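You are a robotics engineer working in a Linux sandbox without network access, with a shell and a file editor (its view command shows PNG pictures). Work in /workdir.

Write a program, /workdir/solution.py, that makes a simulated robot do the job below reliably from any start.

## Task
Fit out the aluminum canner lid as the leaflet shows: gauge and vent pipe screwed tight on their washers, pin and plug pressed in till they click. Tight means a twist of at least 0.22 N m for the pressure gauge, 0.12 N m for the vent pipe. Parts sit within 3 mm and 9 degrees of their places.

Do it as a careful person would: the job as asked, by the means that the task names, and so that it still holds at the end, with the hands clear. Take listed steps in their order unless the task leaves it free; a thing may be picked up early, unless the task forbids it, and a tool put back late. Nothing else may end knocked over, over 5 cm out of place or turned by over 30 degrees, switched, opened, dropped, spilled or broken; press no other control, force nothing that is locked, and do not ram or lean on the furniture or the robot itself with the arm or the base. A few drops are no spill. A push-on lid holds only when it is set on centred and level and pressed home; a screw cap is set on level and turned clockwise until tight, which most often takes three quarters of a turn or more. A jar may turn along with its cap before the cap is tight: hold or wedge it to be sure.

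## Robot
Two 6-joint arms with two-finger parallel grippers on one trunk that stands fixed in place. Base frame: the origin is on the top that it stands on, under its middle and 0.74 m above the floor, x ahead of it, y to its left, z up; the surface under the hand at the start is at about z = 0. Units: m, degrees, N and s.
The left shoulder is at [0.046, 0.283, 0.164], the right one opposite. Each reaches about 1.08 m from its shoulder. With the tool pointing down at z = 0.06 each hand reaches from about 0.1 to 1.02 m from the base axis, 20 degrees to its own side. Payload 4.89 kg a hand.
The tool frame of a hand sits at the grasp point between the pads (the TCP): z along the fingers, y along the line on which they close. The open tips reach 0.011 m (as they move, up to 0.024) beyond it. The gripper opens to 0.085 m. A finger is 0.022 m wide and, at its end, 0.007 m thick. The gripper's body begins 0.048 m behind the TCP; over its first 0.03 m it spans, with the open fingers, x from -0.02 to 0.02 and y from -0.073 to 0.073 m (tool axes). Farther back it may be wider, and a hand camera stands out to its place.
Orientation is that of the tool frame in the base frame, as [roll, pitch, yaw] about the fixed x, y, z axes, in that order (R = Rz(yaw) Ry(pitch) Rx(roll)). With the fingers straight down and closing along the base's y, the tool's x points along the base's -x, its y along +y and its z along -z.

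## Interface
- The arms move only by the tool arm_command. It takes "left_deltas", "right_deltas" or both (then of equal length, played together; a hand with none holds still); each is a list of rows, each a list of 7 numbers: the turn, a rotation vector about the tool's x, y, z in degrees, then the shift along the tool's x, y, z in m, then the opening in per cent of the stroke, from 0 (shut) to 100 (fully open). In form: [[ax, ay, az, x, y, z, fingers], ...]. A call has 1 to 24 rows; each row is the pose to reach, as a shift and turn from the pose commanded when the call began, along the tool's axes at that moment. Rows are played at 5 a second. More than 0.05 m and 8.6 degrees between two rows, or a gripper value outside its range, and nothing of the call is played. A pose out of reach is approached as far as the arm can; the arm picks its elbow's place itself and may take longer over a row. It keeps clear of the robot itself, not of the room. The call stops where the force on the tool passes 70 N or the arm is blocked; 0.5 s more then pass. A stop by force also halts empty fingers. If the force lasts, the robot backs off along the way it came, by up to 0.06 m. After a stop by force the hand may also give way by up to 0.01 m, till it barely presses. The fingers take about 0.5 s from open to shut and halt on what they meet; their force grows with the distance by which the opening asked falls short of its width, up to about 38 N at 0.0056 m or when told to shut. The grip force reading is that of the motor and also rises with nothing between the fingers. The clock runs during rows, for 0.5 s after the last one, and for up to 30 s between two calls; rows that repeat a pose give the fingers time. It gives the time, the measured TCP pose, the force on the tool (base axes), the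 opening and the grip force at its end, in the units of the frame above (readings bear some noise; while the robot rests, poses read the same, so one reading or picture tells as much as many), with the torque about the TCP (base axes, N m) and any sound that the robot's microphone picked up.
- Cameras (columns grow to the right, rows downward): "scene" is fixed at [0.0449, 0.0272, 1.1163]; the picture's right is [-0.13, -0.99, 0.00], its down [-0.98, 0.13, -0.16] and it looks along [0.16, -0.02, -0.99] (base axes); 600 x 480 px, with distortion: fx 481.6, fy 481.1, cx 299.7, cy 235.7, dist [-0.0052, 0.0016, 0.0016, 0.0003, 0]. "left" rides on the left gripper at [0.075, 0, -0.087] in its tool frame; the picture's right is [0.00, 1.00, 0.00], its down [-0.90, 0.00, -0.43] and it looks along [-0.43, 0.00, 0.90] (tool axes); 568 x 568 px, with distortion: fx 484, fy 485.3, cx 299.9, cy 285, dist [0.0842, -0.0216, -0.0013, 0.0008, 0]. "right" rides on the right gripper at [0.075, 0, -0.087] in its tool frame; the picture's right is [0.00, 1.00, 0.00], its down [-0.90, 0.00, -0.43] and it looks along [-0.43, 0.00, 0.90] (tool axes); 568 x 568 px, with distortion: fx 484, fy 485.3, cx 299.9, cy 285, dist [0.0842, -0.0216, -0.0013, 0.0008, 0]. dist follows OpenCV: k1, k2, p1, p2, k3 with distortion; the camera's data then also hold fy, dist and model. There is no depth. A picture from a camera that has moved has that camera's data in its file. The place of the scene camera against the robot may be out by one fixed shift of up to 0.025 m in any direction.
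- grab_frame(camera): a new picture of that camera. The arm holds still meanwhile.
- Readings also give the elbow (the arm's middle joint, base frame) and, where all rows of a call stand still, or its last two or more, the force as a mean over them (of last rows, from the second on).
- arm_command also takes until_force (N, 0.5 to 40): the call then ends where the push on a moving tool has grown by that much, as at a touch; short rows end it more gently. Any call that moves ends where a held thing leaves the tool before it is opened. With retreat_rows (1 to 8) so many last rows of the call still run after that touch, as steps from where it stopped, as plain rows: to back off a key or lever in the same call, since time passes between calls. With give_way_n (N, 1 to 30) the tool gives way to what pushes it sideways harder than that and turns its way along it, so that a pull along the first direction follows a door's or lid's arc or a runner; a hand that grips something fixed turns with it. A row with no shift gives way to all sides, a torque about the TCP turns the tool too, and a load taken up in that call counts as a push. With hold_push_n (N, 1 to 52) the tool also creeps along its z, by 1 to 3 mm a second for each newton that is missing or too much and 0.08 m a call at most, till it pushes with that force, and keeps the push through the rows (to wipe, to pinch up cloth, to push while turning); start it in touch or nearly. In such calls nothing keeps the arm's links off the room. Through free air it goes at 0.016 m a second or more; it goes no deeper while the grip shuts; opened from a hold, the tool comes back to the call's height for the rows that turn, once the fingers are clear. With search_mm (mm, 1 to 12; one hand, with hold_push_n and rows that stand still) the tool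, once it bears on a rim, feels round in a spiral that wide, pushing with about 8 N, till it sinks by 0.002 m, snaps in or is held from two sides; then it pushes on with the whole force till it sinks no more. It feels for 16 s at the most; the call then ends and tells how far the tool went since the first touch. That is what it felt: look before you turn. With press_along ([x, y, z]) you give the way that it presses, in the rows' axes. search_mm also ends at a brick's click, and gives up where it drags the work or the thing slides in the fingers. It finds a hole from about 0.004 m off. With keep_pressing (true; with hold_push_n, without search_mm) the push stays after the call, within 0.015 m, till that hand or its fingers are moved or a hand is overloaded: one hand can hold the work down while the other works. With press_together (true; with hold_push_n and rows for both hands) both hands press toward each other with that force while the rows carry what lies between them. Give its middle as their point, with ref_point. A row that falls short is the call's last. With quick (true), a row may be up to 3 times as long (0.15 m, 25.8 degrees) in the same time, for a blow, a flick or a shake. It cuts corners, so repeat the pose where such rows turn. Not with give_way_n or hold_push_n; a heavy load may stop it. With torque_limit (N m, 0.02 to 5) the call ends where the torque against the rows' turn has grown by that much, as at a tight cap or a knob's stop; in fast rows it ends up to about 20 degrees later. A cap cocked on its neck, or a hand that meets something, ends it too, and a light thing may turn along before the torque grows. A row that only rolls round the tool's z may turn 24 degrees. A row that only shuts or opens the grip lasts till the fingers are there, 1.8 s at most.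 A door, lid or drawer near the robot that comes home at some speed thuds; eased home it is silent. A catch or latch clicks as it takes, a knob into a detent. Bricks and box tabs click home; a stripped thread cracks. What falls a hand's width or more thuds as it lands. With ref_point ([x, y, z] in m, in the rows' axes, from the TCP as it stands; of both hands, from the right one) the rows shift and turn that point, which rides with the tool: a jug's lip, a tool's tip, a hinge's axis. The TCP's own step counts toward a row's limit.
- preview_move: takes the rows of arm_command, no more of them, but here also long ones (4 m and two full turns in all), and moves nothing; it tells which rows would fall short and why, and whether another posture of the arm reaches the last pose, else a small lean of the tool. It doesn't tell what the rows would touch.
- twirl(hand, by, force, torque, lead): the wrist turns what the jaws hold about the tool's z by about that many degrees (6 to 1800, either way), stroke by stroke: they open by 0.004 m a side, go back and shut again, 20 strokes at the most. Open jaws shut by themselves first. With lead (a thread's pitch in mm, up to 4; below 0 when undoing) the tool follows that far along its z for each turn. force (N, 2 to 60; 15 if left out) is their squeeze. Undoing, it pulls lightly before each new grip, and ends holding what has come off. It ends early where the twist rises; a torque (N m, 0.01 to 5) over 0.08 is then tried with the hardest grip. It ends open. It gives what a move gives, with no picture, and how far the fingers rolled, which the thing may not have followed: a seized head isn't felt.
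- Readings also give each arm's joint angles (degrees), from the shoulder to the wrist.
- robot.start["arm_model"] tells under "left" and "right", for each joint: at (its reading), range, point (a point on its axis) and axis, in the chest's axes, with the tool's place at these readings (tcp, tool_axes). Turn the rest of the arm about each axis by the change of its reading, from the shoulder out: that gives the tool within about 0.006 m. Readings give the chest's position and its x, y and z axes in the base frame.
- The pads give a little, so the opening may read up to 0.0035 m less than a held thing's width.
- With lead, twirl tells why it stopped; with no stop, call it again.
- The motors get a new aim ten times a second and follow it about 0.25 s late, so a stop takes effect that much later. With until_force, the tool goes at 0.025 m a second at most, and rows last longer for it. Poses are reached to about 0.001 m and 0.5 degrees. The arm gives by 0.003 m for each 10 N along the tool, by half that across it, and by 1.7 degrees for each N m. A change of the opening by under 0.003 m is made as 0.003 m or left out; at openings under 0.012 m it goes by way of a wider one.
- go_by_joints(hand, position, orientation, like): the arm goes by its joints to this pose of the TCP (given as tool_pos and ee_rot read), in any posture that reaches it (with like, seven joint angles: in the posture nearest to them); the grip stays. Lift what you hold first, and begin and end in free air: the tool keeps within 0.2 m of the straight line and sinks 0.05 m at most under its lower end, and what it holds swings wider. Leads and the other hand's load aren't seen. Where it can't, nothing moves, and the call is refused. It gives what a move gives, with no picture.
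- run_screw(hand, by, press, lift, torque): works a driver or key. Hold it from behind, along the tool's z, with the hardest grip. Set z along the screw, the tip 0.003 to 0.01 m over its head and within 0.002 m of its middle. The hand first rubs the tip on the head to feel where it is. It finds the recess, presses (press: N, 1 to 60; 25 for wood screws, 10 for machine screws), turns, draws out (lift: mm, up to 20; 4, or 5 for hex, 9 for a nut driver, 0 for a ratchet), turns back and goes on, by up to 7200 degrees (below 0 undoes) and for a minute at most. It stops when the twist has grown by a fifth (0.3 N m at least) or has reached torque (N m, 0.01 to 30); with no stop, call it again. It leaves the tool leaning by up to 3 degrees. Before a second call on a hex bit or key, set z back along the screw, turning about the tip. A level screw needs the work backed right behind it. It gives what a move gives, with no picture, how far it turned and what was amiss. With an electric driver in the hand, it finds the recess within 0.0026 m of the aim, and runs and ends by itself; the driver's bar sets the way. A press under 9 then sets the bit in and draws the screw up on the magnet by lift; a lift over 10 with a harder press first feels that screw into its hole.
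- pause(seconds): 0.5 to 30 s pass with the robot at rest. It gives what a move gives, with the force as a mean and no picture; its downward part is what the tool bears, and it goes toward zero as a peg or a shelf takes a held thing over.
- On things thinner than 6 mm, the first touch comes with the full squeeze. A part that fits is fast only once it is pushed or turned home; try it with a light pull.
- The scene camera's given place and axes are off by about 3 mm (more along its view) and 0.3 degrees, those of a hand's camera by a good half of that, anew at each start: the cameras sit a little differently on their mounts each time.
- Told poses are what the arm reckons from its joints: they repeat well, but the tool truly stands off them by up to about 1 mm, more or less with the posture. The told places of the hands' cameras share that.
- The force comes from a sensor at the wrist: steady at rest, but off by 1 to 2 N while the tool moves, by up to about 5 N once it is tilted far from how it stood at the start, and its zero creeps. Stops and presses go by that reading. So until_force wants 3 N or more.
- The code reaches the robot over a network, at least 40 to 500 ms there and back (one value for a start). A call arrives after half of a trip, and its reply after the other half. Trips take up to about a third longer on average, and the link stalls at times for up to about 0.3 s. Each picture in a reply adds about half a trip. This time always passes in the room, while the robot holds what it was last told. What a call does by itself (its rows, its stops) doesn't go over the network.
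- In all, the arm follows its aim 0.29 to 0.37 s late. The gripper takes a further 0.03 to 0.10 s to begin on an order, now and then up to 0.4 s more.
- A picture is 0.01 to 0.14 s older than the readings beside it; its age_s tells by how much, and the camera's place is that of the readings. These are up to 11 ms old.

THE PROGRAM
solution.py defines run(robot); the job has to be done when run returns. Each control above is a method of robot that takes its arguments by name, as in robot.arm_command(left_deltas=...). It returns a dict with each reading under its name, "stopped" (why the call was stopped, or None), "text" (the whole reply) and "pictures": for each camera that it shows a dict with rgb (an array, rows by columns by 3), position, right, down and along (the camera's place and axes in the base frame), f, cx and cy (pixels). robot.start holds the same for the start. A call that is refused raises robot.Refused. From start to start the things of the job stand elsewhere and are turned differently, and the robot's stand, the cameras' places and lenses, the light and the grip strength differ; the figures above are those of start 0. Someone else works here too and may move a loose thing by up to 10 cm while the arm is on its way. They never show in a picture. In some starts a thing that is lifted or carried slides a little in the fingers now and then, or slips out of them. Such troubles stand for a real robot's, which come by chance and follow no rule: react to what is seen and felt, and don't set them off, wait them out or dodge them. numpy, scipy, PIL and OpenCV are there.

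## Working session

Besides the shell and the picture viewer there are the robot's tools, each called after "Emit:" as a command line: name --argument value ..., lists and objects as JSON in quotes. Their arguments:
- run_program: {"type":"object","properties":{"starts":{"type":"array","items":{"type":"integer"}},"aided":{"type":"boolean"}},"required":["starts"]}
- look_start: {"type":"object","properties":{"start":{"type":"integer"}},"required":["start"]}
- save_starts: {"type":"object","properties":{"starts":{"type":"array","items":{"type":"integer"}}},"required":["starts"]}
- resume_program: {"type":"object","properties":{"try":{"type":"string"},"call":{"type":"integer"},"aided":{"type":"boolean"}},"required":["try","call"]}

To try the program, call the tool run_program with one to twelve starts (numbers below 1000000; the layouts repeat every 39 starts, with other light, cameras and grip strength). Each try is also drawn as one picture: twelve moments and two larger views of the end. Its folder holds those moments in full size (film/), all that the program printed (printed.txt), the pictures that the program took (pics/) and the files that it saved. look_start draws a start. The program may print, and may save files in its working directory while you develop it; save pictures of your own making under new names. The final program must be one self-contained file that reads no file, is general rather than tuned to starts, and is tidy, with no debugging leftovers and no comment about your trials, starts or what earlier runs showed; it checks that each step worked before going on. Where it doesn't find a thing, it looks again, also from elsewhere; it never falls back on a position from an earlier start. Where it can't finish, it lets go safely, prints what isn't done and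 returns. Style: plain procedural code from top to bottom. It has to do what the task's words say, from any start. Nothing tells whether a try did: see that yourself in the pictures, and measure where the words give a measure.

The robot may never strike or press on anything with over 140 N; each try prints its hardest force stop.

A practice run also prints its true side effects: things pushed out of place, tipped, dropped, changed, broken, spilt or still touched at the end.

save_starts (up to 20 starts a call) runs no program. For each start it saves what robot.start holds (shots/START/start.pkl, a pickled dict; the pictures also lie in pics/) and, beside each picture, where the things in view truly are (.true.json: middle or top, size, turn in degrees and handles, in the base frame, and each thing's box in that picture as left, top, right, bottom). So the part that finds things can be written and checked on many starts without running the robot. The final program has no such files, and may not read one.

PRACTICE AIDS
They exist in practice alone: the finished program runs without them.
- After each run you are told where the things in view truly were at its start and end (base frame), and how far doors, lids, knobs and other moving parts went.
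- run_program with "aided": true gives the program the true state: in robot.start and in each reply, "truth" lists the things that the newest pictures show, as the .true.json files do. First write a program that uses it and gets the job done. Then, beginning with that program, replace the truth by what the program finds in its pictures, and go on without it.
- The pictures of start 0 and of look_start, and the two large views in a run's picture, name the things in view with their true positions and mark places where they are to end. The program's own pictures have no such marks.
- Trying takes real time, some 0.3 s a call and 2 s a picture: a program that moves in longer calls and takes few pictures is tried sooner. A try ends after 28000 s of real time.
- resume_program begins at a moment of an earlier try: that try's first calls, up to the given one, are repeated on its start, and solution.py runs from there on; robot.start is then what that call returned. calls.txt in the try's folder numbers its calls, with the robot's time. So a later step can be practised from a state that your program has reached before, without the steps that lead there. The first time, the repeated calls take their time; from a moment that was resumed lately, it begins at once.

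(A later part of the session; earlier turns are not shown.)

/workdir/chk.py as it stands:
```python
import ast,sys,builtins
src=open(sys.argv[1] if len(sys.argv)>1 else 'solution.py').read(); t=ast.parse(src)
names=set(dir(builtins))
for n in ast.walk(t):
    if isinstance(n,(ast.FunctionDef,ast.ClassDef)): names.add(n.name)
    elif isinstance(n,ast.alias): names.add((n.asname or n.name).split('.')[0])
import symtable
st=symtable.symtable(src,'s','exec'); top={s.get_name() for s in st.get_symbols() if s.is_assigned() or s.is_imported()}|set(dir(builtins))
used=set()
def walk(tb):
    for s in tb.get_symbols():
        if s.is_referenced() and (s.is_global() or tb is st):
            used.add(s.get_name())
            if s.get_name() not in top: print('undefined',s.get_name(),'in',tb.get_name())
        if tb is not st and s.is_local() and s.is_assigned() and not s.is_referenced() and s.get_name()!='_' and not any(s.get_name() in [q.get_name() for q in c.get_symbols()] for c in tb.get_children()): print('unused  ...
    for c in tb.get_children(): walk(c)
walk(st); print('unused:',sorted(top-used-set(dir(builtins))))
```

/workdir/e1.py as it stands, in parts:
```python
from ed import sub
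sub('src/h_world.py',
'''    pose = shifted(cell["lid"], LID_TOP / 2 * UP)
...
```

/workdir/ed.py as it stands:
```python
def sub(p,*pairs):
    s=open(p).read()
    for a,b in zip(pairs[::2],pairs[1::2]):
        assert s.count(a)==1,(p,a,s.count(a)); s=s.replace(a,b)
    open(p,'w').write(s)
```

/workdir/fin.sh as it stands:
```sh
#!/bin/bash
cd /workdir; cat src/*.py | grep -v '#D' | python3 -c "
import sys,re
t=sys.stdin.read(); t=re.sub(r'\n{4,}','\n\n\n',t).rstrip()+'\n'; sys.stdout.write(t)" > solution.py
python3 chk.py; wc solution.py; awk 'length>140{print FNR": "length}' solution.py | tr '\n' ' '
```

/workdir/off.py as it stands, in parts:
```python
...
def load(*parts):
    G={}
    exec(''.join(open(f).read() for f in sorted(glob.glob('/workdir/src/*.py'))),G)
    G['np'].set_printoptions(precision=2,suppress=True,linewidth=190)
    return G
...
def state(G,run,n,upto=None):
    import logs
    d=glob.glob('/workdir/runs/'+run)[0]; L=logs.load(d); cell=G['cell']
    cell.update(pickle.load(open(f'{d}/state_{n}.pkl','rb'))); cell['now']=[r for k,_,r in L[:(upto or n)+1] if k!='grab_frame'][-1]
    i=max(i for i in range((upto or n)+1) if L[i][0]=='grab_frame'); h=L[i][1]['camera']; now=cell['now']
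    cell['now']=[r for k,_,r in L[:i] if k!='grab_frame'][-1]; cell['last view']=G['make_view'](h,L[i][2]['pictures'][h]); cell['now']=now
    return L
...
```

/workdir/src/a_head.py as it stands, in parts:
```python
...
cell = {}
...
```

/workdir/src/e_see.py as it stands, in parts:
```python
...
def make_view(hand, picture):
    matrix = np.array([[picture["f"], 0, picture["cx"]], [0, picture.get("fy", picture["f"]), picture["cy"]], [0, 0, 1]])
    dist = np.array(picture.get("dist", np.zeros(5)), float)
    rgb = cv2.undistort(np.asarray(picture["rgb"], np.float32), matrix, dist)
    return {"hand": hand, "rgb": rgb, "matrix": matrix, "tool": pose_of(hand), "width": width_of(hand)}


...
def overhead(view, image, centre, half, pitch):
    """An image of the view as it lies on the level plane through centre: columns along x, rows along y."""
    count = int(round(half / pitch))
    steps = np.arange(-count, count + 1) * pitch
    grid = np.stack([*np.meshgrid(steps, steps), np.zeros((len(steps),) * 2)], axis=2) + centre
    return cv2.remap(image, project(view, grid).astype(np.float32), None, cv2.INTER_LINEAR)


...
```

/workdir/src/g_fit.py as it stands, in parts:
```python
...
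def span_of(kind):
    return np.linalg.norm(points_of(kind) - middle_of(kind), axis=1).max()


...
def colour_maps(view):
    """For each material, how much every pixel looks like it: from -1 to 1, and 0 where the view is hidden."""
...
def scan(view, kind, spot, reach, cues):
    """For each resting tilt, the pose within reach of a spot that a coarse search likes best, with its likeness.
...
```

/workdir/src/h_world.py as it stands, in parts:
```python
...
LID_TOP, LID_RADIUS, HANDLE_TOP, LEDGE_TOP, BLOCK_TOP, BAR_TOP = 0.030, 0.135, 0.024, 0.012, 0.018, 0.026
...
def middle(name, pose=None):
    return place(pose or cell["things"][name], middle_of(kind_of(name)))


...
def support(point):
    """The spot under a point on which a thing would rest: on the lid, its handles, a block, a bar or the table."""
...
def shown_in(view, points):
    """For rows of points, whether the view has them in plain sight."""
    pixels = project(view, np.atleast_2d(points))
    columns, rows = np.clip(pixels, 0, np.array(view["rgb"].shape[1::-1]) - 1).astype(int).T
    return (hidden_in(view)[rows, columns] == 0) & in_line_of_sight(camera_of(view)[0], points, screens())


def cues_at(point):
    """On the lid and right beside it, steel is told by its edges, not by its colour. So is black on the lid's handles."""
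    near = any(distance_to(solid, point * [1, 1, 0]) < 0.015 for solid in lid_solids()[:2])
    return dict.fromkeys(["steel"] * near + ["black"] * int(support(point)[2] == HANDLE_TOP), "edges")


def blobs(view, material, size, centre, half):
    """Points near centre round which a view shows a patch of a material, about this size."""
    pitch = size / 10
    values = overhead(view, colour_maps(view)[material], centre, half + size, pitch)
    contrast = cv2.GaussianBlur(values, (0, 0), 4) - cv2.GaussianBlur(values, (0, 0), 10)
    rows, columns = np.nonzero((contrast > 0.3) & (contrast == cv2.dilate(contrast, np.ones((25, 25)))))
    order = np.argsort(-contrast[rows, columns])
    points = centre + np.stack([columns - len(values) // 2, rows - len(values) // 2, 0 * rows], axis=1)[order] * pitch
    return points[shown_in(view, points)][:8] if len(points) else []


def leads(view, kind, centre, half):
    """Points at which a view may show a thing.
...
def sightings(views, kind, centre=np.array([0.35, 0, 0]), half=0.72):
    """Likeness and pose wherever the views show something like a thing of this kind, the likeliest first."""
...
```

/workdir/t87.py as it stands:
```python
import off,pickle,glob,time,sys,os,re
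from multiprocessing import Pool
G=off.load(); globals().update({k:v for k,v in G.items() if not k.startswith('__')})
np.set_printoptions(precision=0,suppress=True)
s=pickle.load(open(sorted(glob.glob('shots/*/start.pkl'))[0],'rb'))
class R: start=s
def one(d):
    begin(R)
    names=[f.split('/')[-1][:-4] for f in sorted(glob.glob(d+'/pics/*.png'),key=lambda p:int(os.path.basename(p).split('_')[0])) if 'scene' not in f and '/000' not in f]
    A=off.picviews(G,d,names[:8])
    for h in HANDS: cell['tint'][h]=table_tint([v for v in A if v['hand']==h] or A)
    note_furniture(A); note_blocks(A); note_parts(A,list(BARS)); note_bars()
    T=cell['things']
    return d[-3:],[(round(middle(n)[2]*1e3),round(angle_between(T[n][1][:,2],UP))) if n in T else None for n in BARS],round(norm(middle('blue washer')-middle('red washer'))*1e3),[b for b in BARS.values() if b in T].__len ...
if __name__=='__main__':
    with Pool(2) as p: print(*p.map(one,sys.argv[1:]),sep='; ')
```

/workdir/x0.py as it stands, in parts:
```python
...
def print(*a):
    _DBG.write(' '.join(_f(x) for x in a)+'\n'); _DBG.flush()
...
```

```bash
cd /workdir; cat src/k_take.py src/m_run.py
```

```text
# ---------------------------------------------------------------- taking and putting down

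SQUEEZE = 0.009
# Where a part is tried that has not gone in: mm in the plane of the pads and across it.
TRIAL_OFFSETS = [(2, 0), (-2, 0), (0, 1.5), (0, -1.5), (4, 0), (-4, 0), (0, 3), (0, -3), (6, 0), (-6, 0),
                 (2, 3), (-2, -3), (2, -3), (-2, 3)]


def still_held():
    return cell["held"] is not None and width_of(cell["holder"]) > cell["opening"][cell["holder"]] + 0.003


def check_grip():
    if cell["held"] and abs(width_of(cell["holder"]) - cell["grip width"]) > 0.002:
        raise Setback(f"the {cell['held']} has " + ("slipped in the fingers" if still_held() else "dropped"))


def approach(hand, goal, step=0.002):
    """Moves toward a tool pose till the tool bears on something; how far it then is from that pose.

    A touch that is felt in motion counts only if a small further push meets resistance, too.
    """
    free, way = force_on(hand), goal[0] - cell["aim"][hand][0]
    way = way / norm(way)
    for _ in range(8):
        if not glide(hand, goal, step, until_force=3.5)["stopped"]:
            break
        touch = pose_of(hand)[0], goal[1]
        play(hand, [shifted(touch, 1.5 * MM * way)] * 2)
        push = force_on(hand) - free
        print('     touch',round((goal[0]-touch[0])@way*1e3,1),'push',push,'moved',round((pose_of(hand)[0]-touch[0])@way*1e3,1)) #D
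        if push @ way < -2 and (pose_of(hand)[0] - touch[0]) @ way < 1.2 * MM:
            play(hand, [touch] * 2)
            return float((goal[0] - touch[0]) @ way)
    return float((goal[0] - pose_of(hand)[0]) @ way)


def pick(name, grasp):
    """Takes a part, after a last look at it from just above."""
    hand, hold, width = grasp["hand"], grasp["hold"], grasp["width"]
    kind, pose = kind_of(name), cell["things"][name]
    tool, cell["opening"][hand] = compose(pose, hold), grasp["opening"]
    travel(hand, backed(tool, HOVER))
    score, seen = refine([snap(hand)], kind, pose, level_motions(kind, pose), cues_at(middle(name)))
    print('  pick', name, hand, round(score,2), (middle(name, seen) - middle(name))*1e3, 'lean', round(angle_between(compose(pose, hold)[1][:,2],-UP)), 'open', round(grasp['opening'],3), 'worth', round(grasp['worth'],2)); terr(name,seen) #D
    if score < 0.25 or norm(middle(name, seen) - middle(name)) > 0.005:
        cell["missed"].append((tool, grasp["opening"]))
        raise Setback(f"the {name} is no longer where it was")
    settle(hand, backed(tool, 0.03))
    if "washer" in kind:
        # The tips feel for the ground beside a washer, unless it is propped up or lies on a recess's rim.
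        propped = pose[0][2] > support(pose[0])[2] + MM
        on_rim = any(distance_to(rim, pose[0]) < 0.004 for rim in lid_solids()[2:])
        glide(hand, backed(tool, 0.004))
        there = approach(hand, backed(tool, 0.001 if propped else 0.0025 if on_rim else -0.004), 0.001) < 0.007
    else:
        there = approach(hand, tool, 0.005) < 0.002
    rep(hand,f'  at {(pose_of(hand)[0]-tool[0])*1e3}') #D
    if "out of reach" in cell["now"]["text"]:
        cell["blocked"][hand].append(joints_of(hand))
    reached = grip(hand, width - SQUEEZE) if there else 0
    for _ in range(3 if kind == "vent" and width > 0.01 else 0):
        if reached > width + 0.6 * MM:
            grip(hand, grasp["opening"])
            tool = rolled(tool, 20)
            glide(hand, tool)
            reached = grip(hand, width - SQUEEZE)
    rep(hand, '  gripped') #D
    if not width - 0.004 < reached < width + 0.003:
        cell["missed"].append((compose(pose, hold), grasp["opening"]))
        grip(hand, grasp["opening"])
        settle(hand, backed(tool, HOVER), 0.01)
        raise Setback(f"the fingers missed the {name}")
    cell.update({"held": name, "holder": hand, "in hand": invert(grasp["later"]), "grip width": reached, "missed": []})
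    cell["taken as"] = compose(tool, cell["in hand"])[1]
    trh('gripped') #D
    for _ in range(3):
        if not glide(hand, shifted(tool, HOVER * UP), 0.01)["stopped"]:
            break
    trh('lifted') #D
    check_grip()


def let_go(hand):
    """Opens the fingers and draws the hand back."""
    if cell["held"]:
        cell["things"][cell["held"]] = compose(pose_of(hand), cell["in hand"])
    grip(hand, max(width_of(hand), cell["grip width"] + 0.011))
    cell["held"] = None
    learn_aim(hand)
    settle(hand, backed(cell["aim"][hand], HOVER), 0.01)


def push_down(hand, free, most):
    """Pushes straight down, harder with each step, till a click is heard or the push has grown to most."""
    for _ in range(25):
        if cell["clicked"] or force_on(hand)[2] - free > most:
            break
        play(hand, [shifted(cell["aim"][hand], -1.5 * MM * UP)] * 2)
        rep(hand,'    press') #D


def level_axes(tool):
    """Two level directions: in the plane of a tool's pads, and across it."""
    yaw = heading(tool[1][:, 1])
    return direction(yaw - 90), direction(yaw)


def next_trial(shortfalls, enough):
    """Where to try next: at the deepest landing if that will do, beside it if it stands out, or else farther out."""
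    deepest = min(shortfalls, key=shortfalls.get)
    if shortfalls[deepest] < enough:
        return deepest
    funnel = shortfalls[deepest] < max(shortfalls.values()) - 1.5 * MM
    beside = [(deepest[0] + a, deepest[1] + b) for a, b in TRIAL_OFFSETS[:4] if funnel]
    return next((offset for offset in beside + TRIAL_OFFSETS if offset not in shortfalls), deepest)


def insert(tool, depth, slack, push=0):
    """Lowers the held part into or over what takes it, till it is within slack of a tool pose that lies this deep.

    Where it lands on the rim, it is tried a little aside, mostly in the plane of the pads, where it may have slid.
    A rim that is met too soon tells how far it has slid down. Returns the upward force that the tool read in free air.
    """
    hand, (along, across) = cell["holder"], level_axes(tool)
    travel(hand, shifted(tool, (depth + 0.025) * UP))
    (a, b), shortfalls, slid = (0, 0), {}, 0.0
    for _ in TRIAL_OFFSETS:
        trial = shifted(tool, (a * along + b * across) * MM)
        settle(hand, shifted(trial, (depth + slid + 0.009) * UP))
        check_grip()
        free = force_on(hand)[2]
        if approach(hand, shifted(trial, -0.005 * UP)) < MM and cell["held"] in SCREWING_GRIPS:
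            raise Setback(f"the {cell['held']} meets nothing where it should")
        if push:
            push_down(hand, free, push)
        rep(hand,f'  insert {a} {b} short {(pose_of(hand)[0][2] - tool[0][2])*1e3:.1f}'); trh() #D
        check_grip()
        shortfalls[a, b] = pose_of(hand)[0][2] - tool[0][2]
        if cell["clicked"] or shortfalls[a, b] < slack + slid:
            return free
        slid = 0.0 if push else max(slid, shortfalls[a, b] - depth - MM)
        a, b = next_trial(shortfalls, slack + slid)
        glide(hand, shifted(trial, (depth + slid + 0.011) * UP))
    raise Setback(f"the {cell['held']} does not go in")


def peek(tool, target, earlier=()):
    """A steep view from near a tool pose, aside of earlier ones, that shows the target past the fingers and their load."""
    hand, load = cell["holder"], solids_of(kind_of(cell["held"]), cell["in hand"])
    ring, (along, across) = target + 0.011 * np.array([direction(angle) for angle in range(0, 360, 60)]), level_axes(tool)
    shifts = [up * UP + a * along + b * across for up in (0.03, 0.05, 0.08, 0.11)
              for a in (0, -0.02, 0.02, -0.04, 0.04, -0.07, 0.07) for b in (0, -0.04, 0.04, -0.07, 0.07)]
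    trials, width = [], width_of(hand)
    for shift, tip in itertools.product(shifts, (0, -20, 20, -40, 40)):
        trial = {**cell["last view"], "hand": hand, "tool": (tool[0] + shift, tool[1] @ turn("y", tip)), "width": width}
        eye = camera_of(trial)[0]
        repeats = sum(norm(eye - camera_of(view)[0]) < 0.04 for view in earlier)
        trials.append((norm(shift) + abs(tip) / 600 + max(angle_between(eye - target, UP) - 38, 0) / 120 + repeats, trial))
    for _, trial in sorted(trials, key=lambda entry: entry[0]):
        blinds = [(compose(trial["tool"], pose), half) for pose, half in load]
        blinds += solids_of("gauge", cell["things"]["gauge"]) if "gauge" in cell["fitted"] else []
        if (np.abs(project(trial, ring) - 284).max() < 250 and shown_in(trial, ring).all()
                and in_line_of_sight(camera_of(trial)[0], ring, blinds).all()
                and clearance(hand, inverse(hand, *trial["tool"]), width, known_solids(), load_balls(hand))[0] > 0.008):
            print('  peek', (trial['tool'][0]-tool[0])*1e3, round(swing_between(trial['tool'],tool)), 'steep', round(angle_between(camera_of(trial)[0]-target,UP))) #D
            travel(hand, trial["tool"])
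            check_grip()
            view = snap(hand)
            trh('peek') #D
            return view
    raise Setback("there is no way to see where the part goes")


def hole_near(view, point, reach):
    """The middle of the hole that a view shows within reach of a point, or None."""
    spots = [spot for spot, size in dark_spots(view, point, reach + 0.017) if size > 0.007 and norm(spot - point) < reach]
    return spots[0] if spots else None


def note_roll(view):
    """Corrects the pose of a gauge that is held by its rim by how far it has rolled, which its brass stem shows."""
    facing = {**view, "tool": (np.zeros(3), tool_axes(0, 40))}
    pose = compose(facing["tool"], cell["in hand"])
    lever = np.radians(middle("gauge", pose) - place(pose, DIAL_CENTRE)) / MM
    motions = np.array([np.r_[np.cross(axis, lever), axis] for axis in (pose[1][:, 1], facing["tool"][1][:, 1])])
    score, seen = refine([facing], "gauge", pose, motions, {"steel": None}, 2e-4, 150)
    roll = turn("y", Rotation.from_matrix(pose[1].T @ seen[1]).as_rotvec(degrees=True)[1])
    print('  roll',round(score,2),Rotation.from_matrix(pose[1].T @ seen[1]).as_rotvec(degrees=True)) #D
    if score > 0.6:
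        cell["in hand"] = compose(cell["in hand"], (DIAL_CENTRE - roll @ DIAL_CENTRE, roll))


def stand_in_block(goal):
    """Stands the held part in a block's hole."""
    name, hand, hold = cell["held"], cell["holder"], invert(cell["in hand"])
    hole = hole_near(peek(compose(goal, hold), goal[0]), goal[0], 0.012)
    if hole is None:
        cell["holes"] = []
        raise Setback("the block's hole is not where it was")
    print('  hole',(hole-goal[0])*1e3) #D
    block = min((other for other, _ in cell["holes"]), key=lambda other: norm(middle(other) - hole))
    cell["things"][block] = shifted(cell["things"][block], hole - goal[0])
    if name == "gauge":
        travel(hand, compose((hole + 0.035 * UP, goal[1]), hold))
        note_roll(snap(hand))
    insert(compose((hole, goal[1]), invert(cell["in hand"])), 0.011, 0.0065)
    let_go(hand)
    cell["things"][name] = hole, goal[1]


def lay_down(goal):
    """Lets the held part go just above the table."""
    name, hand = cell["held"], cell["holder"]
    tool = compose(goal, invert(cell["in hand"]))
    travel(hand, shifted(tool, 0.04 * UP))
    check_grip()
    approach(hand, shifted(tool, 0.003 * UP), 0.004)
    let_go(hand)
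    cell["things"][name] = goal


def put_aside():
    """Puts the held part on an open spot that its hand reaches, the same way up as it was taken."""
    name, hand, hold = cell["held"], cell["holder"], invert(cell["in hand"])
    cell["grip width"], settings = width_of(hand), []
    for spot in free_spots(name):
        position = spot - (points_of(kind_of(name)) @ cell["taken as"][2]).min() * UP
        goals = [(position, turn("z", yaw) @ cell["taken as"]) for yaw in YAWS]
        settings.append(best_setting(name, hand, hold, width_of(hand), goals))
        if settings[-1][0] > 0.4:
            break
    lay_down(max(settings, key=lambda entry: entry[0])[1])


def drag_out(name):
    """Sets the shut finger tips on a part that cannot be gripped where it lies, and draws it toward the open."""
    centre, spot, cell["missed"] = middle(name), support(middle(name)), []
    top = np.r_[centre[:2], place(cell["things"][name], points_of(kind_of(name)))[:, 2].max()]
    walls = [solid for solid in known_solids([name]) + robot_solids()
             if distance_to(solid, spot - MM * UP) > 0 or centre[2] < spot[2]]
    ways = np.array([0.035 * direction(yaw) for yaw in YAWS])
    way = ways[np.min([distance_to(wall, centre + ways) for wall in walls], axis=0).argmax()]
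    tools = [backed((top, tool_axes(yaw, lean)), tip_reach(0) + 0.002) for yaw in YAWS for lean in (0, -20, 20, 40)]
    eases = np.array([sum(ease_of(hand, [shifted(tool, shift) for tool in tools], 0, spot, [name]) for shift in (0, way))
                      for hand in HANDS]) - [angle_between(tool[1][:, 2], -UP) / 10 for tool in tools]
    if eases.max() == -np.inf:
        raise Setback(f"the {name} cannot be reached")
    hand, tool = HANDS[eases.max(axis=1).argmax()], tools[eases.max(axis=0).argmax()]
    cell["opening"][hand] = 0
    travel(hand, shifted(tool, 0.03 * UP))
    free = force_on(hand)[2]
    if approach(hand, shifted(tool, centre - top - 0.003 * UP)) > MM:
        push_down(hand, free, 4)
        glide(hand, shifted(cell["aim"][hand], way), 0.004, until_force=20)
        cell["things"][name] = shifted(cell["things"][name], way / 2)
    rep(hand,'  dragged'); terr(name,cell['things'][name]) #D
    settle(hand, shifted(cell["aim"][hand], HOVER * UP), 0.01)


def fetch(name):
    """Ends with a part held so that it can be seated; on the way it may be turned and put down again.

    A threaded part is first stood in a block, to be gripped from above. So is the pin if turning it has not helped.
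    A washer that stands steeply or is half hidden is first drawn into the open, as is any part that keeps getting away.
    """
    threaded = name in SCREWING_GRIPS
    for attempt in range(8):
        by_block = threaded or name == "pin" and attempt > 1
        if by_block and not cell["holes"]:
            look_round()
        score = locate(name)
        pose = cell["things"][name]
        elusive = len(cell["missed"]) > 2 or name in BARS and (score < 0.55 or abs(pose[1][2, 2]) < 0.75)
        if pose[1][2, 2] > 0.98 if threaded else not elusive:
            pose = cell["things"][name] = face_forward(pose) if name == "gauge" else pose
            plan = plan_transfer(name, pose, seat_goals(name), screwing=threaded)
            if plan:
                return pick(name, plan[0])
        goals = socket_goals(name) if by_block else seat_goals(name)
        direct = by_block and plan_transfer(name, pose, goals)
        plan = not elusive and (direct or plan_staging(name, goals))
        print('  plan',name,'block' if direct else 'staged' if plan else 'drag') #D
        if plan:
            pick(name, plan[0])
            (stand_in_block if direct else lay_down)(plan[1])
        else:
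            drag_out(name)
    raise Setback(f"the {name} cannot be got into the right grip")


# ---------------------------------------------------------------- the job

LAST_CHECK = "last check"
# A picture that the sums make no sense of is a setback like any other.
TROUBLES = Setback, ArithmeticError, LookupError, ValueError


def begin(robot):
    cell.update({"robot": robot, "now": robot.start, "lid": None, "things": {}, "fitted": {}, "holes": [],
                 "false": [], "missed": [], "held": None, "holder": None, "clicked": False, "ready": False,
                 "checked": False})
    for key, value in {"opening": STROKE, "mount": (CAMERA_PLACE, CAMERA_AXES), "blocked": [], "tint": 0, "glare": 0}.items():
        cell[key] = {hand: copy.copy(value) for hand in HANDS}
    cell["aim"] = {hand: pose_of(hand) for hand in HANDS}
    read_arms(robot.start)


def get_ready():
    """Raises the hands, looks round, measures both hand cameras against the lid and notes where everything is."""
    for hand in HANDS if cell["lid"] is None else ():
        position, axes = pose_of(hand)
        glide(hand, (np.r_[position[0] - 0.03, position[1], max(position[2] + 0.03, 0.36)], axes), 0.04)
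    views = survey_views(SURVEYS[0])
    for hand in HANDS:
        own = [view for view in views if view["hand"] == hand] or views
        cell["tint"][hand], cell["glare"][hand] = table_tint(own), glare_in(own)
    note_furniture(views)
    if cell["lid"] is None or "leaflet" not in cell["things"]:
        views += survey_views(SURVEYS[1])
        note_furniture(views)
    if cell["lid"] is None:
        raise Setback("the lid is not to be seen")
    for hand in HANDS[::-1]:
        calibrate(hand)
    take_stock(views)
    cell["ready"] = True
    print({k:np.round(middle(k)*1e3).astype(int).tolist() for k in cell['things']}) #D


def free_hands():
    """After a setback, a part that is still held is put aside."""
    if still_held():
        put_aside()
    cell["held"], cell["clicked"] = None, False


def check_lid():
    """A last look at the fitted lid; a regulator that is gone is to be fitted again, with its rings."""
    if not in_place("regulator"):
        for name in PARTS[-3:]:
            del cell["fitted"][name]
        raise Setback("the regulator is not on the vent pipe")
    cell["checked"] = True


def add_part(name, again):
    """Fits a part and notes it as fitted. A loose one that got away close over its seat may have dropped right into it."""
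    if not (again and name in ("blue washer", "red washer", "regulator") and in_place(name)):
        fit(name)
    cell["fitted"][name] = seat_of(name)
    set_lid(cell["lid"])
    snap(cell['holder']); terr(name,cell['things'][name],'SEATED '+name) #D


def to_do():
    return [name for name in PARTS if name not in cell["fitted"]] + ([] if cell["checked"] else [LAST_CHECK])


def run(robot):
    robot=dev_start(robot) #D
    begin(robot)
    dev_state() #D
    setbacks = dict.fromkeys(to_do(), 0)
    while to_do() and setbacks[to_do()[0]] < MOST_SETBACKS:
        name = to_do()[0]
        dev_step(name) #D
        try:
            free_hands()
            if not cell["ready"]:
                get_ready()
                dev_step(name) #D
            if setbacks[name] % 4 == 3:
                look_round(thorough=True)
            if name == LAST_CHECK:
                check_lid()
            else:
                add_part(name, again=setbacks[name] > 0)
        except TROUBLES as trouble:
            import traceback; isinstance(trouble,Setback) or print('Setback BUG',traceback.format_exc()) #D
            print(f"Setback with the {name}: {trouble}.")
            setbacks[name] += trouble.weight if isinstance(trouble, Setback) else 1
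            if setbacks[name]>=DEV_MOST: setbacks[name]=99 #D
    dev_step('end') #D
    for step in (free_hands, *(functools.partial(park, hand) for hand in HANDS)):
        try:
            step()
        except TROUBLES as trouble:
            print(f"Setback in clearing the hands: {trouble}.")
    print(f"Not done: {', '.join(to_do())}." if to_do() else "The lid is fitted out.")
```

```bash
cd /workdir; cat > t88.py <<'EOF'
import off,pickle,glob,logs,time
G=off.load(); globals().update({k:v for k,v in G.items() if not k.startswith('__')})
np.set_printoptions(precision=0,suppress=True)
run,name,upto='065_start11','blue washer',382
d='runs/'+run; L=logs.load(d)
n=sorted(int(f.split('_')[-1][:-4]) for f in glob.glob(d+'/state_*.pkl'))[0]
off.state(G,run,n)
idx=[i for i in range(upto,upto+70) if L[i][0]=='grab_frame'][:26]; V=[]
for i in idx:
    h=L[i][1]['camera']; cell['now']=[r for k,_,r in L[:i] if k!='grab_frame'][-1]; V.append(make_view(h,L[i][2]['pictures'][h]))
cell['things'].pop(name,None)
c=np.array([.417,.112,.009])
for i,v in zip(idx,V):
    P=leads(v,name,np.array([.35,0,.02]),.72)
    out=[]
    for p in P:
        spot=support(p); f=scan(v,name,spot,0.035 if spot[2] in (LID_TOP,HANDLE_TOP) else 0.012+.6*span_of(name),cues_at(p))
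        out.append((p*1e3,spot[2],[(round(s,2),middle(name,q)*1e3) for s,q in f]))
    print(i,v['hand'],shown_in(v,c)[0],out)
print(sightings(V,name))
EOF
timeout 500 python3 t88.py
```

```text
382 right False []
384 right True []
386 right False []
388 right False []
394 left False []
396 left True []
398 left False []
400 left False []
402 left False []
404 left True []
406 left False []
408 left False []
411 left False []
413 left False []
415 left True []
417 left False []
419 left False []
425 right False []
427 right True []
429 right False []
431 right False []
434 right False []
436 right False []
438 right True []
440 right False []
442 right False []
[]
```

```bash
cd /workdir; cat >> t88.py <<'EOF'
for i,v in zip(idx,V):
    size=.02; pitch=size/10; centre=np.array([.35,0,.02])
    values = overhead(v, colour_maps(v)['blue'], centre, .72 + size, pitch)
    contrast = cv2.GaussianBlur(values, (0, 0), 4) - cv2.GaussianBlur(values, (0, 0), 10)
    r,cc=np.unravel_index(contrast.argmax(),contrast.shape)
    p=centre+np.array([cc-len(values)//2,r-len(values)//2,0])*pitch
    m=colour_maps(v)['blue']
    print(i,round(float(contrast.max()),2),p*1e3,shown_in(v,p)[0],(m>0).sum(),(m>.5).sum())
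EOF
sed -i 's/^    print(i,v\[.hand.\],shown_in(v,c)\[0\],out)/    pass/' t88.py; timeout 500 python3 t88.py
```

```text
[]
382 0.37 [ 536. -220.   20.] False 0 0
384 0.37 [516. 156.  20.] False 45 26
386 0.37 [ -6. -72.  20.] False 0 0
388 0.44 [-80. 740.  20.] False 5556 4372
394 0.37 [540. 584.  20.] False 0 0
396 0.37 [522. 202.  20.] False 69 48
398 0.37 [350.  72.  20.] False 0 0
400 0.47 [  14. -644.   20.] False 5336 4302
402 0.37 [540. 582.  20.] False 0 0
404 0.37 [ 520. -166.   20.] False 65 48
406 0.37 [350.  68.  20.] False 0 0
408 0.5 [  12. -644.   20.] False 5050 4124
411 0.39 [556. 740.  20.] False 0 0
413 0.38 [794. 400.  20.] False 0 0
415 0.36 [486. -94.  20.] False 59 39
417 0.47 [ -22. -680.   20.] False 1695 1342
419 0.4 [ 426. -574.   20.] False 7832 158
425 0.37 [ 536. -582.   20.] False 0 0
427 0.37 [516. 158.  20.] False 42 23
429 0.37 [ -6. -72.  20.] False 0 0
431 0.43 [-42. 656.  20.] False 5427 4279
434 0.39 [ 562. -740.   20.] False 0 0
436 0.38 [ 554. -116.   20.] False 0 0
438 0.36 [184. 264.  20.] False 89 67
440 0.5 [-70. 686.  20.] False 1390 1010
442 0.4 [ 20. 566.  20.] False 1727 117
```

```bash
cd /workdir; cat > /tmp/p.py <<'EOF'
from ed import sub
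sub('src/h_world.py','''    """Points near centre round which a view shows a patch of a material, about this size."""
    pitch = size / 10
''','''    """Points near centre round which a view shows a patch of a material, about this size. A rare colour may show faintly."""
    pitch, least = size / 10, 0.12 if material in ("red", "blue") else 0.3
''')
sub('src/h_world.py','(contrast > 0.3)','(contrast > least)')
EOF
PYTHONPATH=. python3 /tmp/p.py; cat off.py | head -30; timeout 550 python3 t86.py
```

```text
import glob,sys,pickle,data,os
def load(*parts):
    G={}
    exec(''.join(open(f).read() for f in sorted(glob.glob('/workdir/src/*.py'))),G)
    G['np'].set_printoptions(precision=2,suppress=True,linewidth=190)
    return G
def views(G,d):
    s,F=data.frames(d); cell=G['cell']; G['read_arms'](s)
    cell['mount']={h:(G['CAMERA_PLACE'].copy(),G['CAMERA_AXES'].copy()) for h in G['HANDS']}
    V=[]
    for f in F:
        cell['now']=f['now']; v=G['make_view'](f['hand'],f['pic']); v['truth']=f['truth']; v['i']=f['i']; v['pic']=f['pic']; v['now']=f['now']; V.append(v)
    return s,V
NAMES={'pin':'lock pin','plug':'safety plug','vent':'vent pipe','gauge':'pressure gauge','regulator':'weight regulator','ring':'weight ring','red washer':'red washer','blue washer':'blue washer'}
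def prepare(G,d):
    """views with tint and (right) mount calibrated"""
    s,V=views(G,d); cell=G['cell']; np=G['np']
    cell['tint']={h:G['table_tint']([v for v in V if v['hand']==h and G['camera_of'](v)[0][2]>0.35]) for h in G['HANDS']}
    T=[t for v in V for t in v['truth'] if t['name']=='aluminum lid'][-1]; lid=G['level_pose'](*T['centre'][:2],T['yaw'])
    for h in G['HANDS']:
        cell['mount'][h],l,e=G['fit_mount'](h,[v for v in V if v['hand']==h],lid)
    cell['lid']=l
    return s,V
def overlay(G,view,kind,pose,size=180,steel={}):
    np=G['np']; cv2=G['cv2']
    c=G['place'](pose,G['middle_of'](kind)); half=1.6*G['span_of'](kind); pitch=half/(size//2)
    im=G['overhead'](view,view['rgb'],c,half,pitch)[...,::-1].clip(0,255).astype(np.uint8).copy()
    s=G['window'](view,kind,c,half,pitch,steel)
    for (m,a,b),col in zip(G['stencils'](s,kind,pose,len(im)),[(0,255,0),(255,0,255)]):
        a=np.uint8(a>0) if a.ndim==2 else np.uint8(np.abs(a).sum(2)>np.abs(a).max()/4)
065_start6 8 False [(0.28, array([428., -20.,  12.])), (0.24, array([427., -19.,  12.]))]
065_start6 18 [427. -23.  12.] [(0.52, array([427., -23.,  12.])), (0.36, array([427., -23.,  12.]))]
065_start11 8 [420. 113.   9.] [(0.36, array([420., 113.,   9.])), (0.28, array([419., 113.,   9.]))]
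065_start11 18 [412. 114.  33.] [(0.36, array([412., 114.,  33.])), (0.35, array([419., 114.,   9.]))]
460 [ 337.  -173.3   25.5] [ 339. -176.   26.]
463 [ 342.2 -151.3   39.1] [ 348. -147.   21.]
```

```bash
cd /workdir; ./fin.sh | tail -2; python3 -m py_compile solution.py && echo ok; time timeout 560 python3 t87.py runs/064_start4* 2>&1 | tail -5
```

```text
unused: ['run']
  2046  13089 100322 solution.py
ok
('460', [(28, 0), (28, 0)], 52, 2); ('461', [(28, 0), (28, 0)], 52, 2); ('462', [(2, 0), (2, 0)], 55, 0); ('463', [(28, 0), (28, 0)], 52, 2); ('464', [(28, 0), (28, 0)], 50, 2); ('465', [(28, 0), (28, 0)], 53, 2); ('466', [(28, 0), (28, 0)], 52, 2); ('467', [(28, 0), (28, 0)], 52, 2); ('468', [(28, 0), (28, 0)], 52, 2); ('469', [(28, 0), (28, 0)], 55, 2); ('470', [(35, 55), (28, 0)], 52, 1); ('471', [(28, 0), (28, 0)], 52, 2)
real	0m23.798s
user	0m42.875s
sys	0m3.686s
```

```bash
cd /workdir; cp solution.py old/solution_066.py; rm -rf old/src_066; cp -r src old/src_066; grep -c '#D' solution.py
```

```text
0
```

Emit:
run_program --starts '[472,473,474,475,476,477,478,479,480,481,482,483]'

```text
start 472: the program ran to its end; ended at 3332 s after 1213 calls; force stops 0; side effects: none; picture: runs/066_start472/film.png
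truly, at the start (base frame, m): aluminum lid middle [0.324, 0.029, 0.016], turned 83.0 degrees; red washer middle [0.415, -0.234, 0.028], turned -94.0 degrees; blue washer middle [0.363, -0.23, 0.028], turned -94.0 degrees; weight regulator middle [0.102, -0.31, 0.024], turned 56.0 degrees; weight ring middle [0.276, 0.494, 0.005], turned 59.0 degrees; weight ring middle [0.074, 0.293, 0.005], turned 156.0 degrees; pressure gauge middle [0.497, 0.287, 0.012], turned 128.0 degrees; vent pipe middle [0.318, 0.371, 0.009], turned -75.0 degrees; lock pin middle [0.143, 0.251, 0.009], turned 69.0 degrees; safety plug middle [0.224, -0.184, 0.01], turned 26.0 degrees; fitting block middle [0.34, 0.3, 0.009], turned -90.0 degrees; leaflet middle [0.685, 0.102, 0.133], turned -86.0 degrees; washer block middle [0.363, -0.23, 0.013], turned -94.0 degrees
truly, at the end (base frame, m): aluminum lid middle [0.323, 0.029, 0.016], turned 82.0 degrees; weight regulator middle [0.37, 0.022, 0.072], turned 123.0 degrees; weight ring middle [0.37, 0.022, 0.068], turned 7.0 degrees; weight ring middle [0.37, 0.021, 0.058], turned 88.0 degrees; pressure gauge middle [0.281, 0.035, 0.063], turned 87.0 degrees; lock pin middle [0.316, -0.045, 0.031], turned -24.0 degrees; safety plug middle [0.337, 0.102, 0.031], turned 48.0 degrees
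Setback with the gauge: the gauge has dropped.
Setback with the gauge: the gauge has dropped.
Setback with the gauge: the gauge is no longer where it was.
Setback with the gauge: the gauge is no longer where it was.
Setback with the gauge: the gauge is no longer where it was.
Setback with the gauge: the fingers missed the gauge.
Setback with the gauge: the fingers missed the gauge.
The lid is fitted out.

start 473: the program ran to its end; ended at 1715 s after 698 calls; force stops 0; side effects: none; picture: runs/066_start473/film.png
truly, at the start (base frame, m): aluminum lid middle [0.257, -0.032, 0.016], turned 180.0 degrees; red washer middle [0.526, -0.243, 0.028], turned -64.0 degrees; blue washer middle [0.479, -0.266, 0.028], turned -64.0 degrees; weight regulator middle [0.162, -0.383, 0.024], turned 15.0 degrees; weight ring middle [0.372, 0.376, 0.005], turned 42.0 degrees; weight ring middle [0.266, 0.385, 0.005], turned -125.0 degrees; pressure gauge middle [0.312, 0.164, 0.012], turned -120.0 degrees; vent pipe middle [0.484, 0.32, 0.009], turned 64.0 degrees; lock pin middle [0.154, 0.161, 0.009], turned 169.0 degrees; safety plug middle [0.445, -0.207, 0.01], turned 105.0 degrees; leaflet middle [0.678, 0.078, 0.133], turned -81.0 degrees; washer block middle [0.479, -0.266, 0.013], turned -64.0 degrees; fitting block middle [0.34, 0.25, 0.009], turned -90.0 degrees
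truly, at the end (base frame, m): aluminum lid middle [0.255, -0.033, 0.016], turned 180.0 degrees; weight regulator middle [0.256, 0.015, 0.072], turned -15.0 degrees; weight ring middle [0.256, 0.016, 0.058], turned 21.0 degrees; weight ring middle [0.256, 0.016, 0.068], turned -140.0 degrees; pressure gauge middle [0.255, -0.075, 0.063], turned -177.0 degrees; lock pin middle [0.329, -0.03, 0.03], turned -16.0 degrees; safety plug middle [0.181, -0.029, 0.031], turned -177.0 degrees
Setback with the red washer: the red washer has dropped.
Setback with the vent: the vent has dropped.
Setback with the ring 1: the ring 1 has dropped.
Setback with the ring 2: the fingers missed the ring 2.
The lid is fitted out.

start 474: the program ran to its end; ended at 1202 s after 535 calls; force stops 0; side effects: none; picture: runs/066_start474/film.png
truly, at the start (base frame, m): aluminum lid middle [0.287, -0.066, 0.016], turned -1.0 degrees; red washer middle [0.276, -0.294, 0.028], turned -86.0 degrees; weight regulator middle [0.37, -0.34, 0.024], turned -17.0 degrees; weight ring middle [0.13, 0.296, 0.005], turned -27.0 degrees; weight ring middle [0.465, 0.328, 0.005], turned -126.0 degrees; pressure gauge middle [0.137, 0.139, 0.012], turned 2.0 degrees; vent pipe middle [0.376, 0.315, 0.009], turned 41.0 degrees; lock pin middle [0.488, 0.222, 0.009], turned 92.0 degrees; safety plug middle [0.289, -0.454, 0.01], turned -123.0 degrees; leaflet middle [0.65, 0.027, 0.133], turned -100.0 degrees
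truly, at the end (base frame, m): aluminum lid middle [0.282, -0.067, 0.016], turned -3.0 degrees; blue washer middle [0.279, -0.114, 0.031], turned -136.0 degrees; weight regulator middle [0.279, -0.114, 0.072], turned -4.0 degrees; weight ring middle [0.278, -0.114, 0.068], turned -166.0 degrees; weight ring middle [0.28, -0.114, 0.058], turned -174.0 degrees; pressure gauge middle [0.284, -0.025, 0.063], turned 2.0 degrees; lock pin middle [0.208, -0.067, 0.03], turned 102.0 degrees; safety plug middle [0.355, -0.074, 0.031], turned -65.0 degrees
The lid is fitted out.

start 475: the program ran to its end; ended at 1121 s after 471 calls; force stops 0; side effects: none; picture: runs/066_start475/film.png
truly, at the start (base frame, m): aluminum lid middle [0.325, -0.105, 0.016], turned 174.0 degrees; red washer middle [0.41, -0.451, 0.028], turned -102.0 degrees; blue washer middle [0.359, -0.44, 0.028], turned -102.0 degrees; weight regulator middle [0.38, -0.296, 0.024], turned 176.0 degrees; weight ring middle [0.313, 0.203, 0.005], turned 163.0 degrees; weight ring middle [0.35, 0.312, 0.005], turned 148.0 degrees; pressure gauge middle [0.473, 0.258, 0.012], turned 73.0 degrees; vent pipe middle [0.472, 0.116, 0.009], turned 44.0 degrees; lock pin middle [0.15, 0.257, 0.009], turned 158.0 degrees; safety plug middle [0.443, -0.322, 0.01], turned -165.0 degrees; leaflet middle [0.652, -0.143, 0.133], turned -93.0 degrees; washer block middle [0.359, -0.44, 0.013], turned -102.0 degrees
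truly, at the end (base frame, m): aluminum lid middle [0.322, -0.105, 0.016], turned 174.0 degrees; weight ring middle [0.327, -0.056, 0.058], turned 143.0 degrees; weight ring middle [0.327, -0.057, 0.068], turned 127.0 degrees
The lid is fitted out.

start 476: the program ran to its end; ended at 1148 s after 525 calls; force stops 0; side effects: none; picture: runs/066_start476/film.png
truly, at the start (base frame, m): aluminum lid middle [0.249, -0.059, 0.016], turned -87.0 degrees; red washer middle [0.289, -0.311, 0.028], turned -90.0 degrees; blue washer middle [0.237, -0.311, 0.028], turned -90.0 degrees; weight regulator middle [0.431, -0.328, 0.024], turned 179.0 degrees; weight ring middle [0.439, 0.357, 0.005], turned -138.0 degrees; weight ring middle [0.274, 0.38, 0.005], turned -31.0 degrees; pressure gauge middle [0.509, 0.259, 0.012], turned 22.0 degrees; vent pipe middle [0.429, 0.021, 0.009], turned 161.0 degrees; lock pin middle [0.503, -0.009, 0.009], turned -140.0 degrees; safety plug middle [0.432, -0.156, 0.01], turned 144.0 degrees; leaflet middle [0.633, -0.184, 0.133], turned -90.0 degrees; fitting block middle [0.34, 0.2, 0.009], turned -90.0 degrees
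truly, at the end (base frame, m): aluminum lid middle [0.247, -0.06, 0.016], turned -87.0 degrees; red washer middle [0.289, -0.058, 0.031], turned -112.0 degrees; weight regulator middle [0.199, -0.061, 0.072], turned -179.0 degrees; weight ring middle [0.199, -0.061, 0.058], turned 165.0 degrees; weight ring middle [0.199, -0.061, 0.068], turned -44.0 degrees; pressure gauge middle [0.288, -0.058, 0.063], turned -84.0 degrees; vent pipe middle [0.199, -0.062, 0.046], turned -84.0 degrees; lock pin middle [0.239, 0.014, 0.03], turned 30.0 degrees; safety plug middle [0.247, -0.134, 0.031], turned 132.0 degrees
The lid is fitted out.

start 477: the program ran to its end; ended at 1269 s after 556 calls; force stops 0; side effects: none; picture: runs/066_start477/film.png
truly, at the start (base frame, m): aluminum lid middle [0.233, -0.094, 0.016], turned 0.0 degrees; red washer middle [0.336, -0.351, 0.028], turned -96.0 degrees; blue washer middle [0.284, -0.345, 0.028], turned -96.0 degrees; weight regulator middle [0.292, -0.464, 0.024], turned -85.0 degrees; weight ring middle [0.166, 0.315, 0.005], turned 0.0 degrees; weight ring middle [0.224, 0.24, 0.005], turned 150.0 degrees; pressure gauge middle [0.311, 0.087, 0.012], turned 105.0 degrees; vent pipe middle [0.081, 0.106, 0.009], turned -93.0 degrees; lock pin middle [0.314, 0.345, 0.009], turned -29.0 degrees; safety plug middle [0.258, -0.264, 0.01], turned -123.0 degrees; leaflet middle [0.593, 0.039, 0.133], turned -108.0 degrees; washer block middle [0.284, -0.345, 0.013], turned -96.0 degrees
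truly, at the end (base frame, m): aluminum lid middle [0.232, -0.094, 0.016], turned 0.0 degrees; weight regulator middle [0.233, -0.142, 0.072], turned -73.0 degrees; weight ring middle [0.232, -0.142, 0.058], turned -103.0 degrees; weight ring middle [0.232, -0.142, 0.068], turned 120.0 degrees; pressure gauge middle [0.232, -0.052, 0.063], turned 8.0 degrees; lock pin middle [0.159, -0.098, 0.03], turned 5.0 degrees; safety plug middle [0.307, -0.097, 0.032], turned -107.0 degrees
The lid is fitted out.

start 478: the program ran to its end; ended at 1274 s after 496 calls; force stops 0; side effects: none; picture: runs/066_start478/film.png
truly, at the start (base frame, m): aluminum lid middle [0.292, -0.146, 0.016], turned 10.0 degrees; red washer middle [0.404, -0.393, 0.028], turned -93.0 degrees; blue washer middle [0.352, -0.39, 0.028], turned -93.0 degrees; weight regulator middle [0.458, -0.496, 0.024], turned 59.0 degrees; weight ring middle [0.522, 0.129, 0.005], turned 126.0 degrees; weight ring middle [0.21, 0.079, 0.005], turned -4.0 degrees; pressure gauge middle [0.373, 0.213, 0.012], turned -179.0 degrees; vent pipe middle [0.555, 0.05, 0.009], turned 74.0 degrees; lock pin middle [0.19, 0.178, 0.009], turned 83.0 degrees; safety plug middle [0.379, -0.495, 0.01], turned 34.0 degrees; leaflet middle [0.676, -0.198, 0.133], turned -94.0 degrees; washer block middle [0.352, -0.39, 0.013], turned -93.0 degrees; fitting block middle [0.34, 0.1, 0.009], turned -90.0 degrees
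truly, at the end (base frame, m): aluminum lid middle [0.29, -0.145, 0.016], turned 10.0 degrees; red washer middle [0.283, -0.104, 0.031], turned -33.0 degrees; weight regulator middle [0.299, -0.193, 0.072], turned 115.0 degrees; weight ring middle [0.299, -0.192, 0.068], turned 92.0 degrees; weight ring middle [0.299, -0.193, 0.058], turned -7.0 degrees; pressure gauge middle [0.283, -0.104, 0.063], turned 14.0 degrees; lock pin middle [0.218, -0.162, 0.03], turned 110.0 degrees; safety plug middle [0.364, -0.136, 0.032], turned 104.0 degrees
The lid is fitted out.

start 479: the program ran to its end; ended at 1588 s after 619 calls; force stops 0; side effects: none; picture: runs/066_start479/film.png
truly, at the start (base frame, m): aluminum lid middle [0.402, -0.04, 0.016], turned -79.0 degrees; red washer middle [0.402, -0.28, 0.028], turned -82.0 degrees; blue washer middle [0.35, -0.287, 0.028], turned -82.0 degrees; weight regulator middle [0.237, -0.379, 0.024], turned 109.0 degrees; weight ring middle [0.205, 0.332, 0.005], turned 109.0 degrees; weight ring middle [0.448, 0.303, 0.005], turned 163.0 degrees; pressure gauge middle [0.163, 0.218, 0.012], turned 149.0 degrees; vent pipe middle [0.369, 0.28, 0.009], turned -128.0 degrees; lock pin middle [0.137, 0.134, 0.009], turned 43.0 degrees; safety plug middle [0.345, -0.392, 0.01], turned -143.0 degrees; leaflet middle [0.697, -0.099, 0.133], turned -90.0 degrees; washer block middle [0.35, -0.287, 0.013], turned -82.0 degrees
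truly, at the end (base frame, m): aluminum lid middle [0.4, -0.04, 0.016], turned -79.0 degrees; red washer middle [0.442, -0.032, 0.031], turned -106.0 degrees; blue washer middle [0.353, -0.049, 0.031], turned -121.0 degrees; weight regulator middle [0.353, -0.048, 0.072], turned 136.0 degrees; weight ring middle [0.354, -0.048, 0.068], turned 58.0 degrees; weight ring middle [0.353, -0.049, 0.058], turned 115.0 degrees; pressure gauge middle [0.441, -0.032, 0.063], turned -74.0 degrees; vent pipe middle [0.353, -0.049, 0.046], turned -90.0 degrees; lock pin middle [0.382, 0.032, 0.03], turned 51.0 degrees; safety plug middle [0.411, -0.113, 0.031], turned 32.0 degrees
Setback with the plug: the plug has dropped.
Setback with the plug: the plug is no longer where it was.
Setback with the plug: the plug is no longer where it was.
Setback with the vent: the vent is no longer where it was.
The lid is fitted out.

start 480: the program ran to its end; ended at 1164 s after 501 calls; force stops 0; side effects: none; picture: runs/066_start480/film.png
truly, at the start (base frame, m): aluminum lid middle [0.278, 0.006, 0.016], turned -2.0 degrees; red washer middle [0.442, -0.201, 0.028], turned -80.0 degrees; blue washer middle [0.39, -0.21, 0.028], turned -80.0 degrees; weight regulator middle [0.248, -0.318, 0.024], turned -144.0 degrees; weight ring middle [0.289, 0.217, 0.005], turned 79.0 degrees; weight ring middle [0.398, 0.449, 0.005], turned -36.0 degrees; pressure gauge middle [0.595, 0.274, 0.012], turned -148.0 degrees; vent pipe middle [0.23, 0.449, 0.009], turned -119.0 degrees; lock pin middle [0.221, 0.203, 0.009], turned 173.0 degrees; safety plug middle [0.206, -0.212, 0.01], turned -156.0 degrees; leaflet middle [0.669, -0.025, 0.133], turned -93.0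 degrees; washer block middle [0.39, -0.21, 0.013], turned -80.0 degrees; fitting block middle [0.34, 0.3, 0.009], turned -90.0 degrees
truly, at the end (base frame, m): aluminum lid middle [0.276, 0.005, 0.016], turned -3.0 degrees; weight regulator middle [0.274, -0.043, 0.072], turned -132.0 degrees; weight ring middle [0.274, -0.043, 0.058], turned 60.0 degrees; weight ring middle [0.274, -0.042, 0.068], turned -113.0 degrees; pressure gauge middle [0.278, 0.047, 0.063], turned 3.0 degrees; lock pin middle [0.202, 0.005, 0.03], turned -126.0 degrees; safety plug middle [0.35, -0.002, 0.032], turned -144.0 degrees
The lid is fitted out.

start 481: the program ran to its end; ended at 1298 s after 544 calls; force stops 0; side effects: none; picture: runs/066_start481/film.png
truly, at the start (base frame, m): aluminum lid middle [0.324, -0.086, 0.016], turned -84.0 degrees; red washer middle [0.371, -0.312, 0.028], turned -90.0 degrees; blue washer middle [0.319, -0.313, 0.028], turned -90.0 degrees; weight regulator middle [0.281, -0.461, 0.024], turned -33.0 degrees; weight ring middle [0.357, 0.34, 0.005], turned 89.0 degrees; weight ring middle [0.329, 0.278, 0.005], turned 116.0 degrees; vent pipe middle [0.105, 0.011, 0.009], turned -4.0 degrees; safety plug middle [0.133, -0.177, 0.01], turned -170.0 degrees; leaflet middle [0.627, -0.002, 0.133], turned -90.0 degrees; washer block middle [0.319, -0.313, 0.013], turned -90.0 degrees; fitting block middle [0.29, 0.15, 0.009], turned -90.0 degrees
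truly, at the end (base frame, m): aluminum lid middle [0.322, -0.086, 0.016], turned -84.0 degrees; red washer middle [0.364, -0.082, 0.031], turned -111.0 degrees; weight regulator middle [0.274, -0.091, 0.072], turned -12.0 degrees; weight ring middle [0.274, -0.091, 0.068], turned 35.0 degrees; weight ring middle [0.274, -0.091, 0.058], turned 92.0 degrees; pressure gauge middle [0.363, -0.082, 0.063], turned -79.0 degrees; lock pin middle [0.31, -0.013, 0.03], turned 134.0 degrees; safety plug middle [0.325, -0.16, 0.031], turned -150.0 degrees
Setback with the pin: the pin is no longer where it was.
The lid is fitted out.

start 482: the program ran to its end; ended at 1139 s after 485 calls; force stops 0; side effects: none; picture: runs/066_start482/film.png
truly, at the start (base frame, m): aluminum lid middle [0.356, -0.046, 0.016], turned -81.0 degrees; red washer middle [0.403, -0.34, 0.028], turned -105.0 degrees; blue washer middle [0.353, -0.326, 0.028], turned -105.0 degrees; weight regulator middle [0.159, -0.135, 0.024], turned -99.0 degrees; weight ring middle [0.343, 0.342, 0.005], turned 49.0 degrees; weight ring middle [0.294, 0.414, 0.005], turned 73.0 degrees; pressure gauge middle [0.462, 0.187, 0.041], turned -111.0 degrees; vent pipe middle [0.19, 0.37, 0.009], turned -134.0 degrees; lock pin middle [0.248, 0.317, 0.009], turned 86.0 degrees; safety plug middle [0.16, -0.324, 0.01], turned 29.0 degrees; leaflet middle [0.64, -0.136, 0.133], turned -89.0 degrees; washer block middle [0.353, -0.326, 0.013], turned -105.0 degrees
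truly, at the end (base frame, m): aluminum lid middle [0.354, -0.046, 0.016], turned -81.0 degrees; weight regulator middle [0.307, -0.054, 0.072], turned -91.0 degrees; weight ring middle [0.307, -0.055, 0.058], turned 27.0 degrees; weight ring middle [0.307, -0.054, 0.068], turned 52.0 degrees; pressure gauge middle [0.395, -0.04, 0.063], turned -77.0 degrees; lock pin middle [0.339, 0.026, 0.03], turned 114.0 degrees; safety plug middle [0.362, -0.12, 0.032], turned 83.0 degrees
The lid is fitted out.

start 483: the program ran to its end; ended at 1076 s after 495 calls; force stops 0; side effects: none; picture: runs/066_start483/film.png
truly, at the start (base frame, m): aluminum lid middle [0.387, 0.082, 0.016], turned -92.0 degrees; red washer middle [0.335, -0.159, 0.028], turned -59.0 degrees; blue washer middle [0.291, -0.186, 0.028], turned -59.0 degrees; weight regulator middle [0.512, -0.144, 0.024], turned -74.0 degrees; weight ring middle [0.18, 0.35, 0.005], turned 71.0 degrees; weight ring middle [0.315, 0.51, 0.005], turned -36.0 degrees; pressure gauge middle [0.434, 0.408, 0.012], turned -53.0 degrees; lock pin middle [0.195, 0.237, 0.009], turned 96.0 degrees; safety plug middle [0.191, 0.002, 0.01], turned 162.0 degrees; leaflet middle [0.678, -0.08, 0.133], turned -97.0 degrees; fitting block middle [0.34, 0.3, 0.009], turned -90.0 degrees; washer block middle [0.291, -0.186, 0.013], turned -59.0 degrees
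truly, at the end (base frame, m): aluminum lid middle [0.386, 0.082, 0.016], turned -91.0 degrees; red washer middle [0.428, 0.081, 0.031], turned -103.0 degrees; weight regulator middle [0.338, 0.083, 0.072], turned -46.0 degrees; weight ring middle [0.338, 0.084, 0.058], turned 9.0 degrees; weight ring middle [0.338, 0.084, 0.068], turned -113.0 degrees; pressure gauge middle [0.427, 0.081, 0.063], turned -88.0 degrees; lock pin middle [0.383, 0.156, 0.03], turned 25.0 degrees; safety plug middle [0.38, 0.008, 0.031], turned 146.0 degrees
The lid is fitted out.
```

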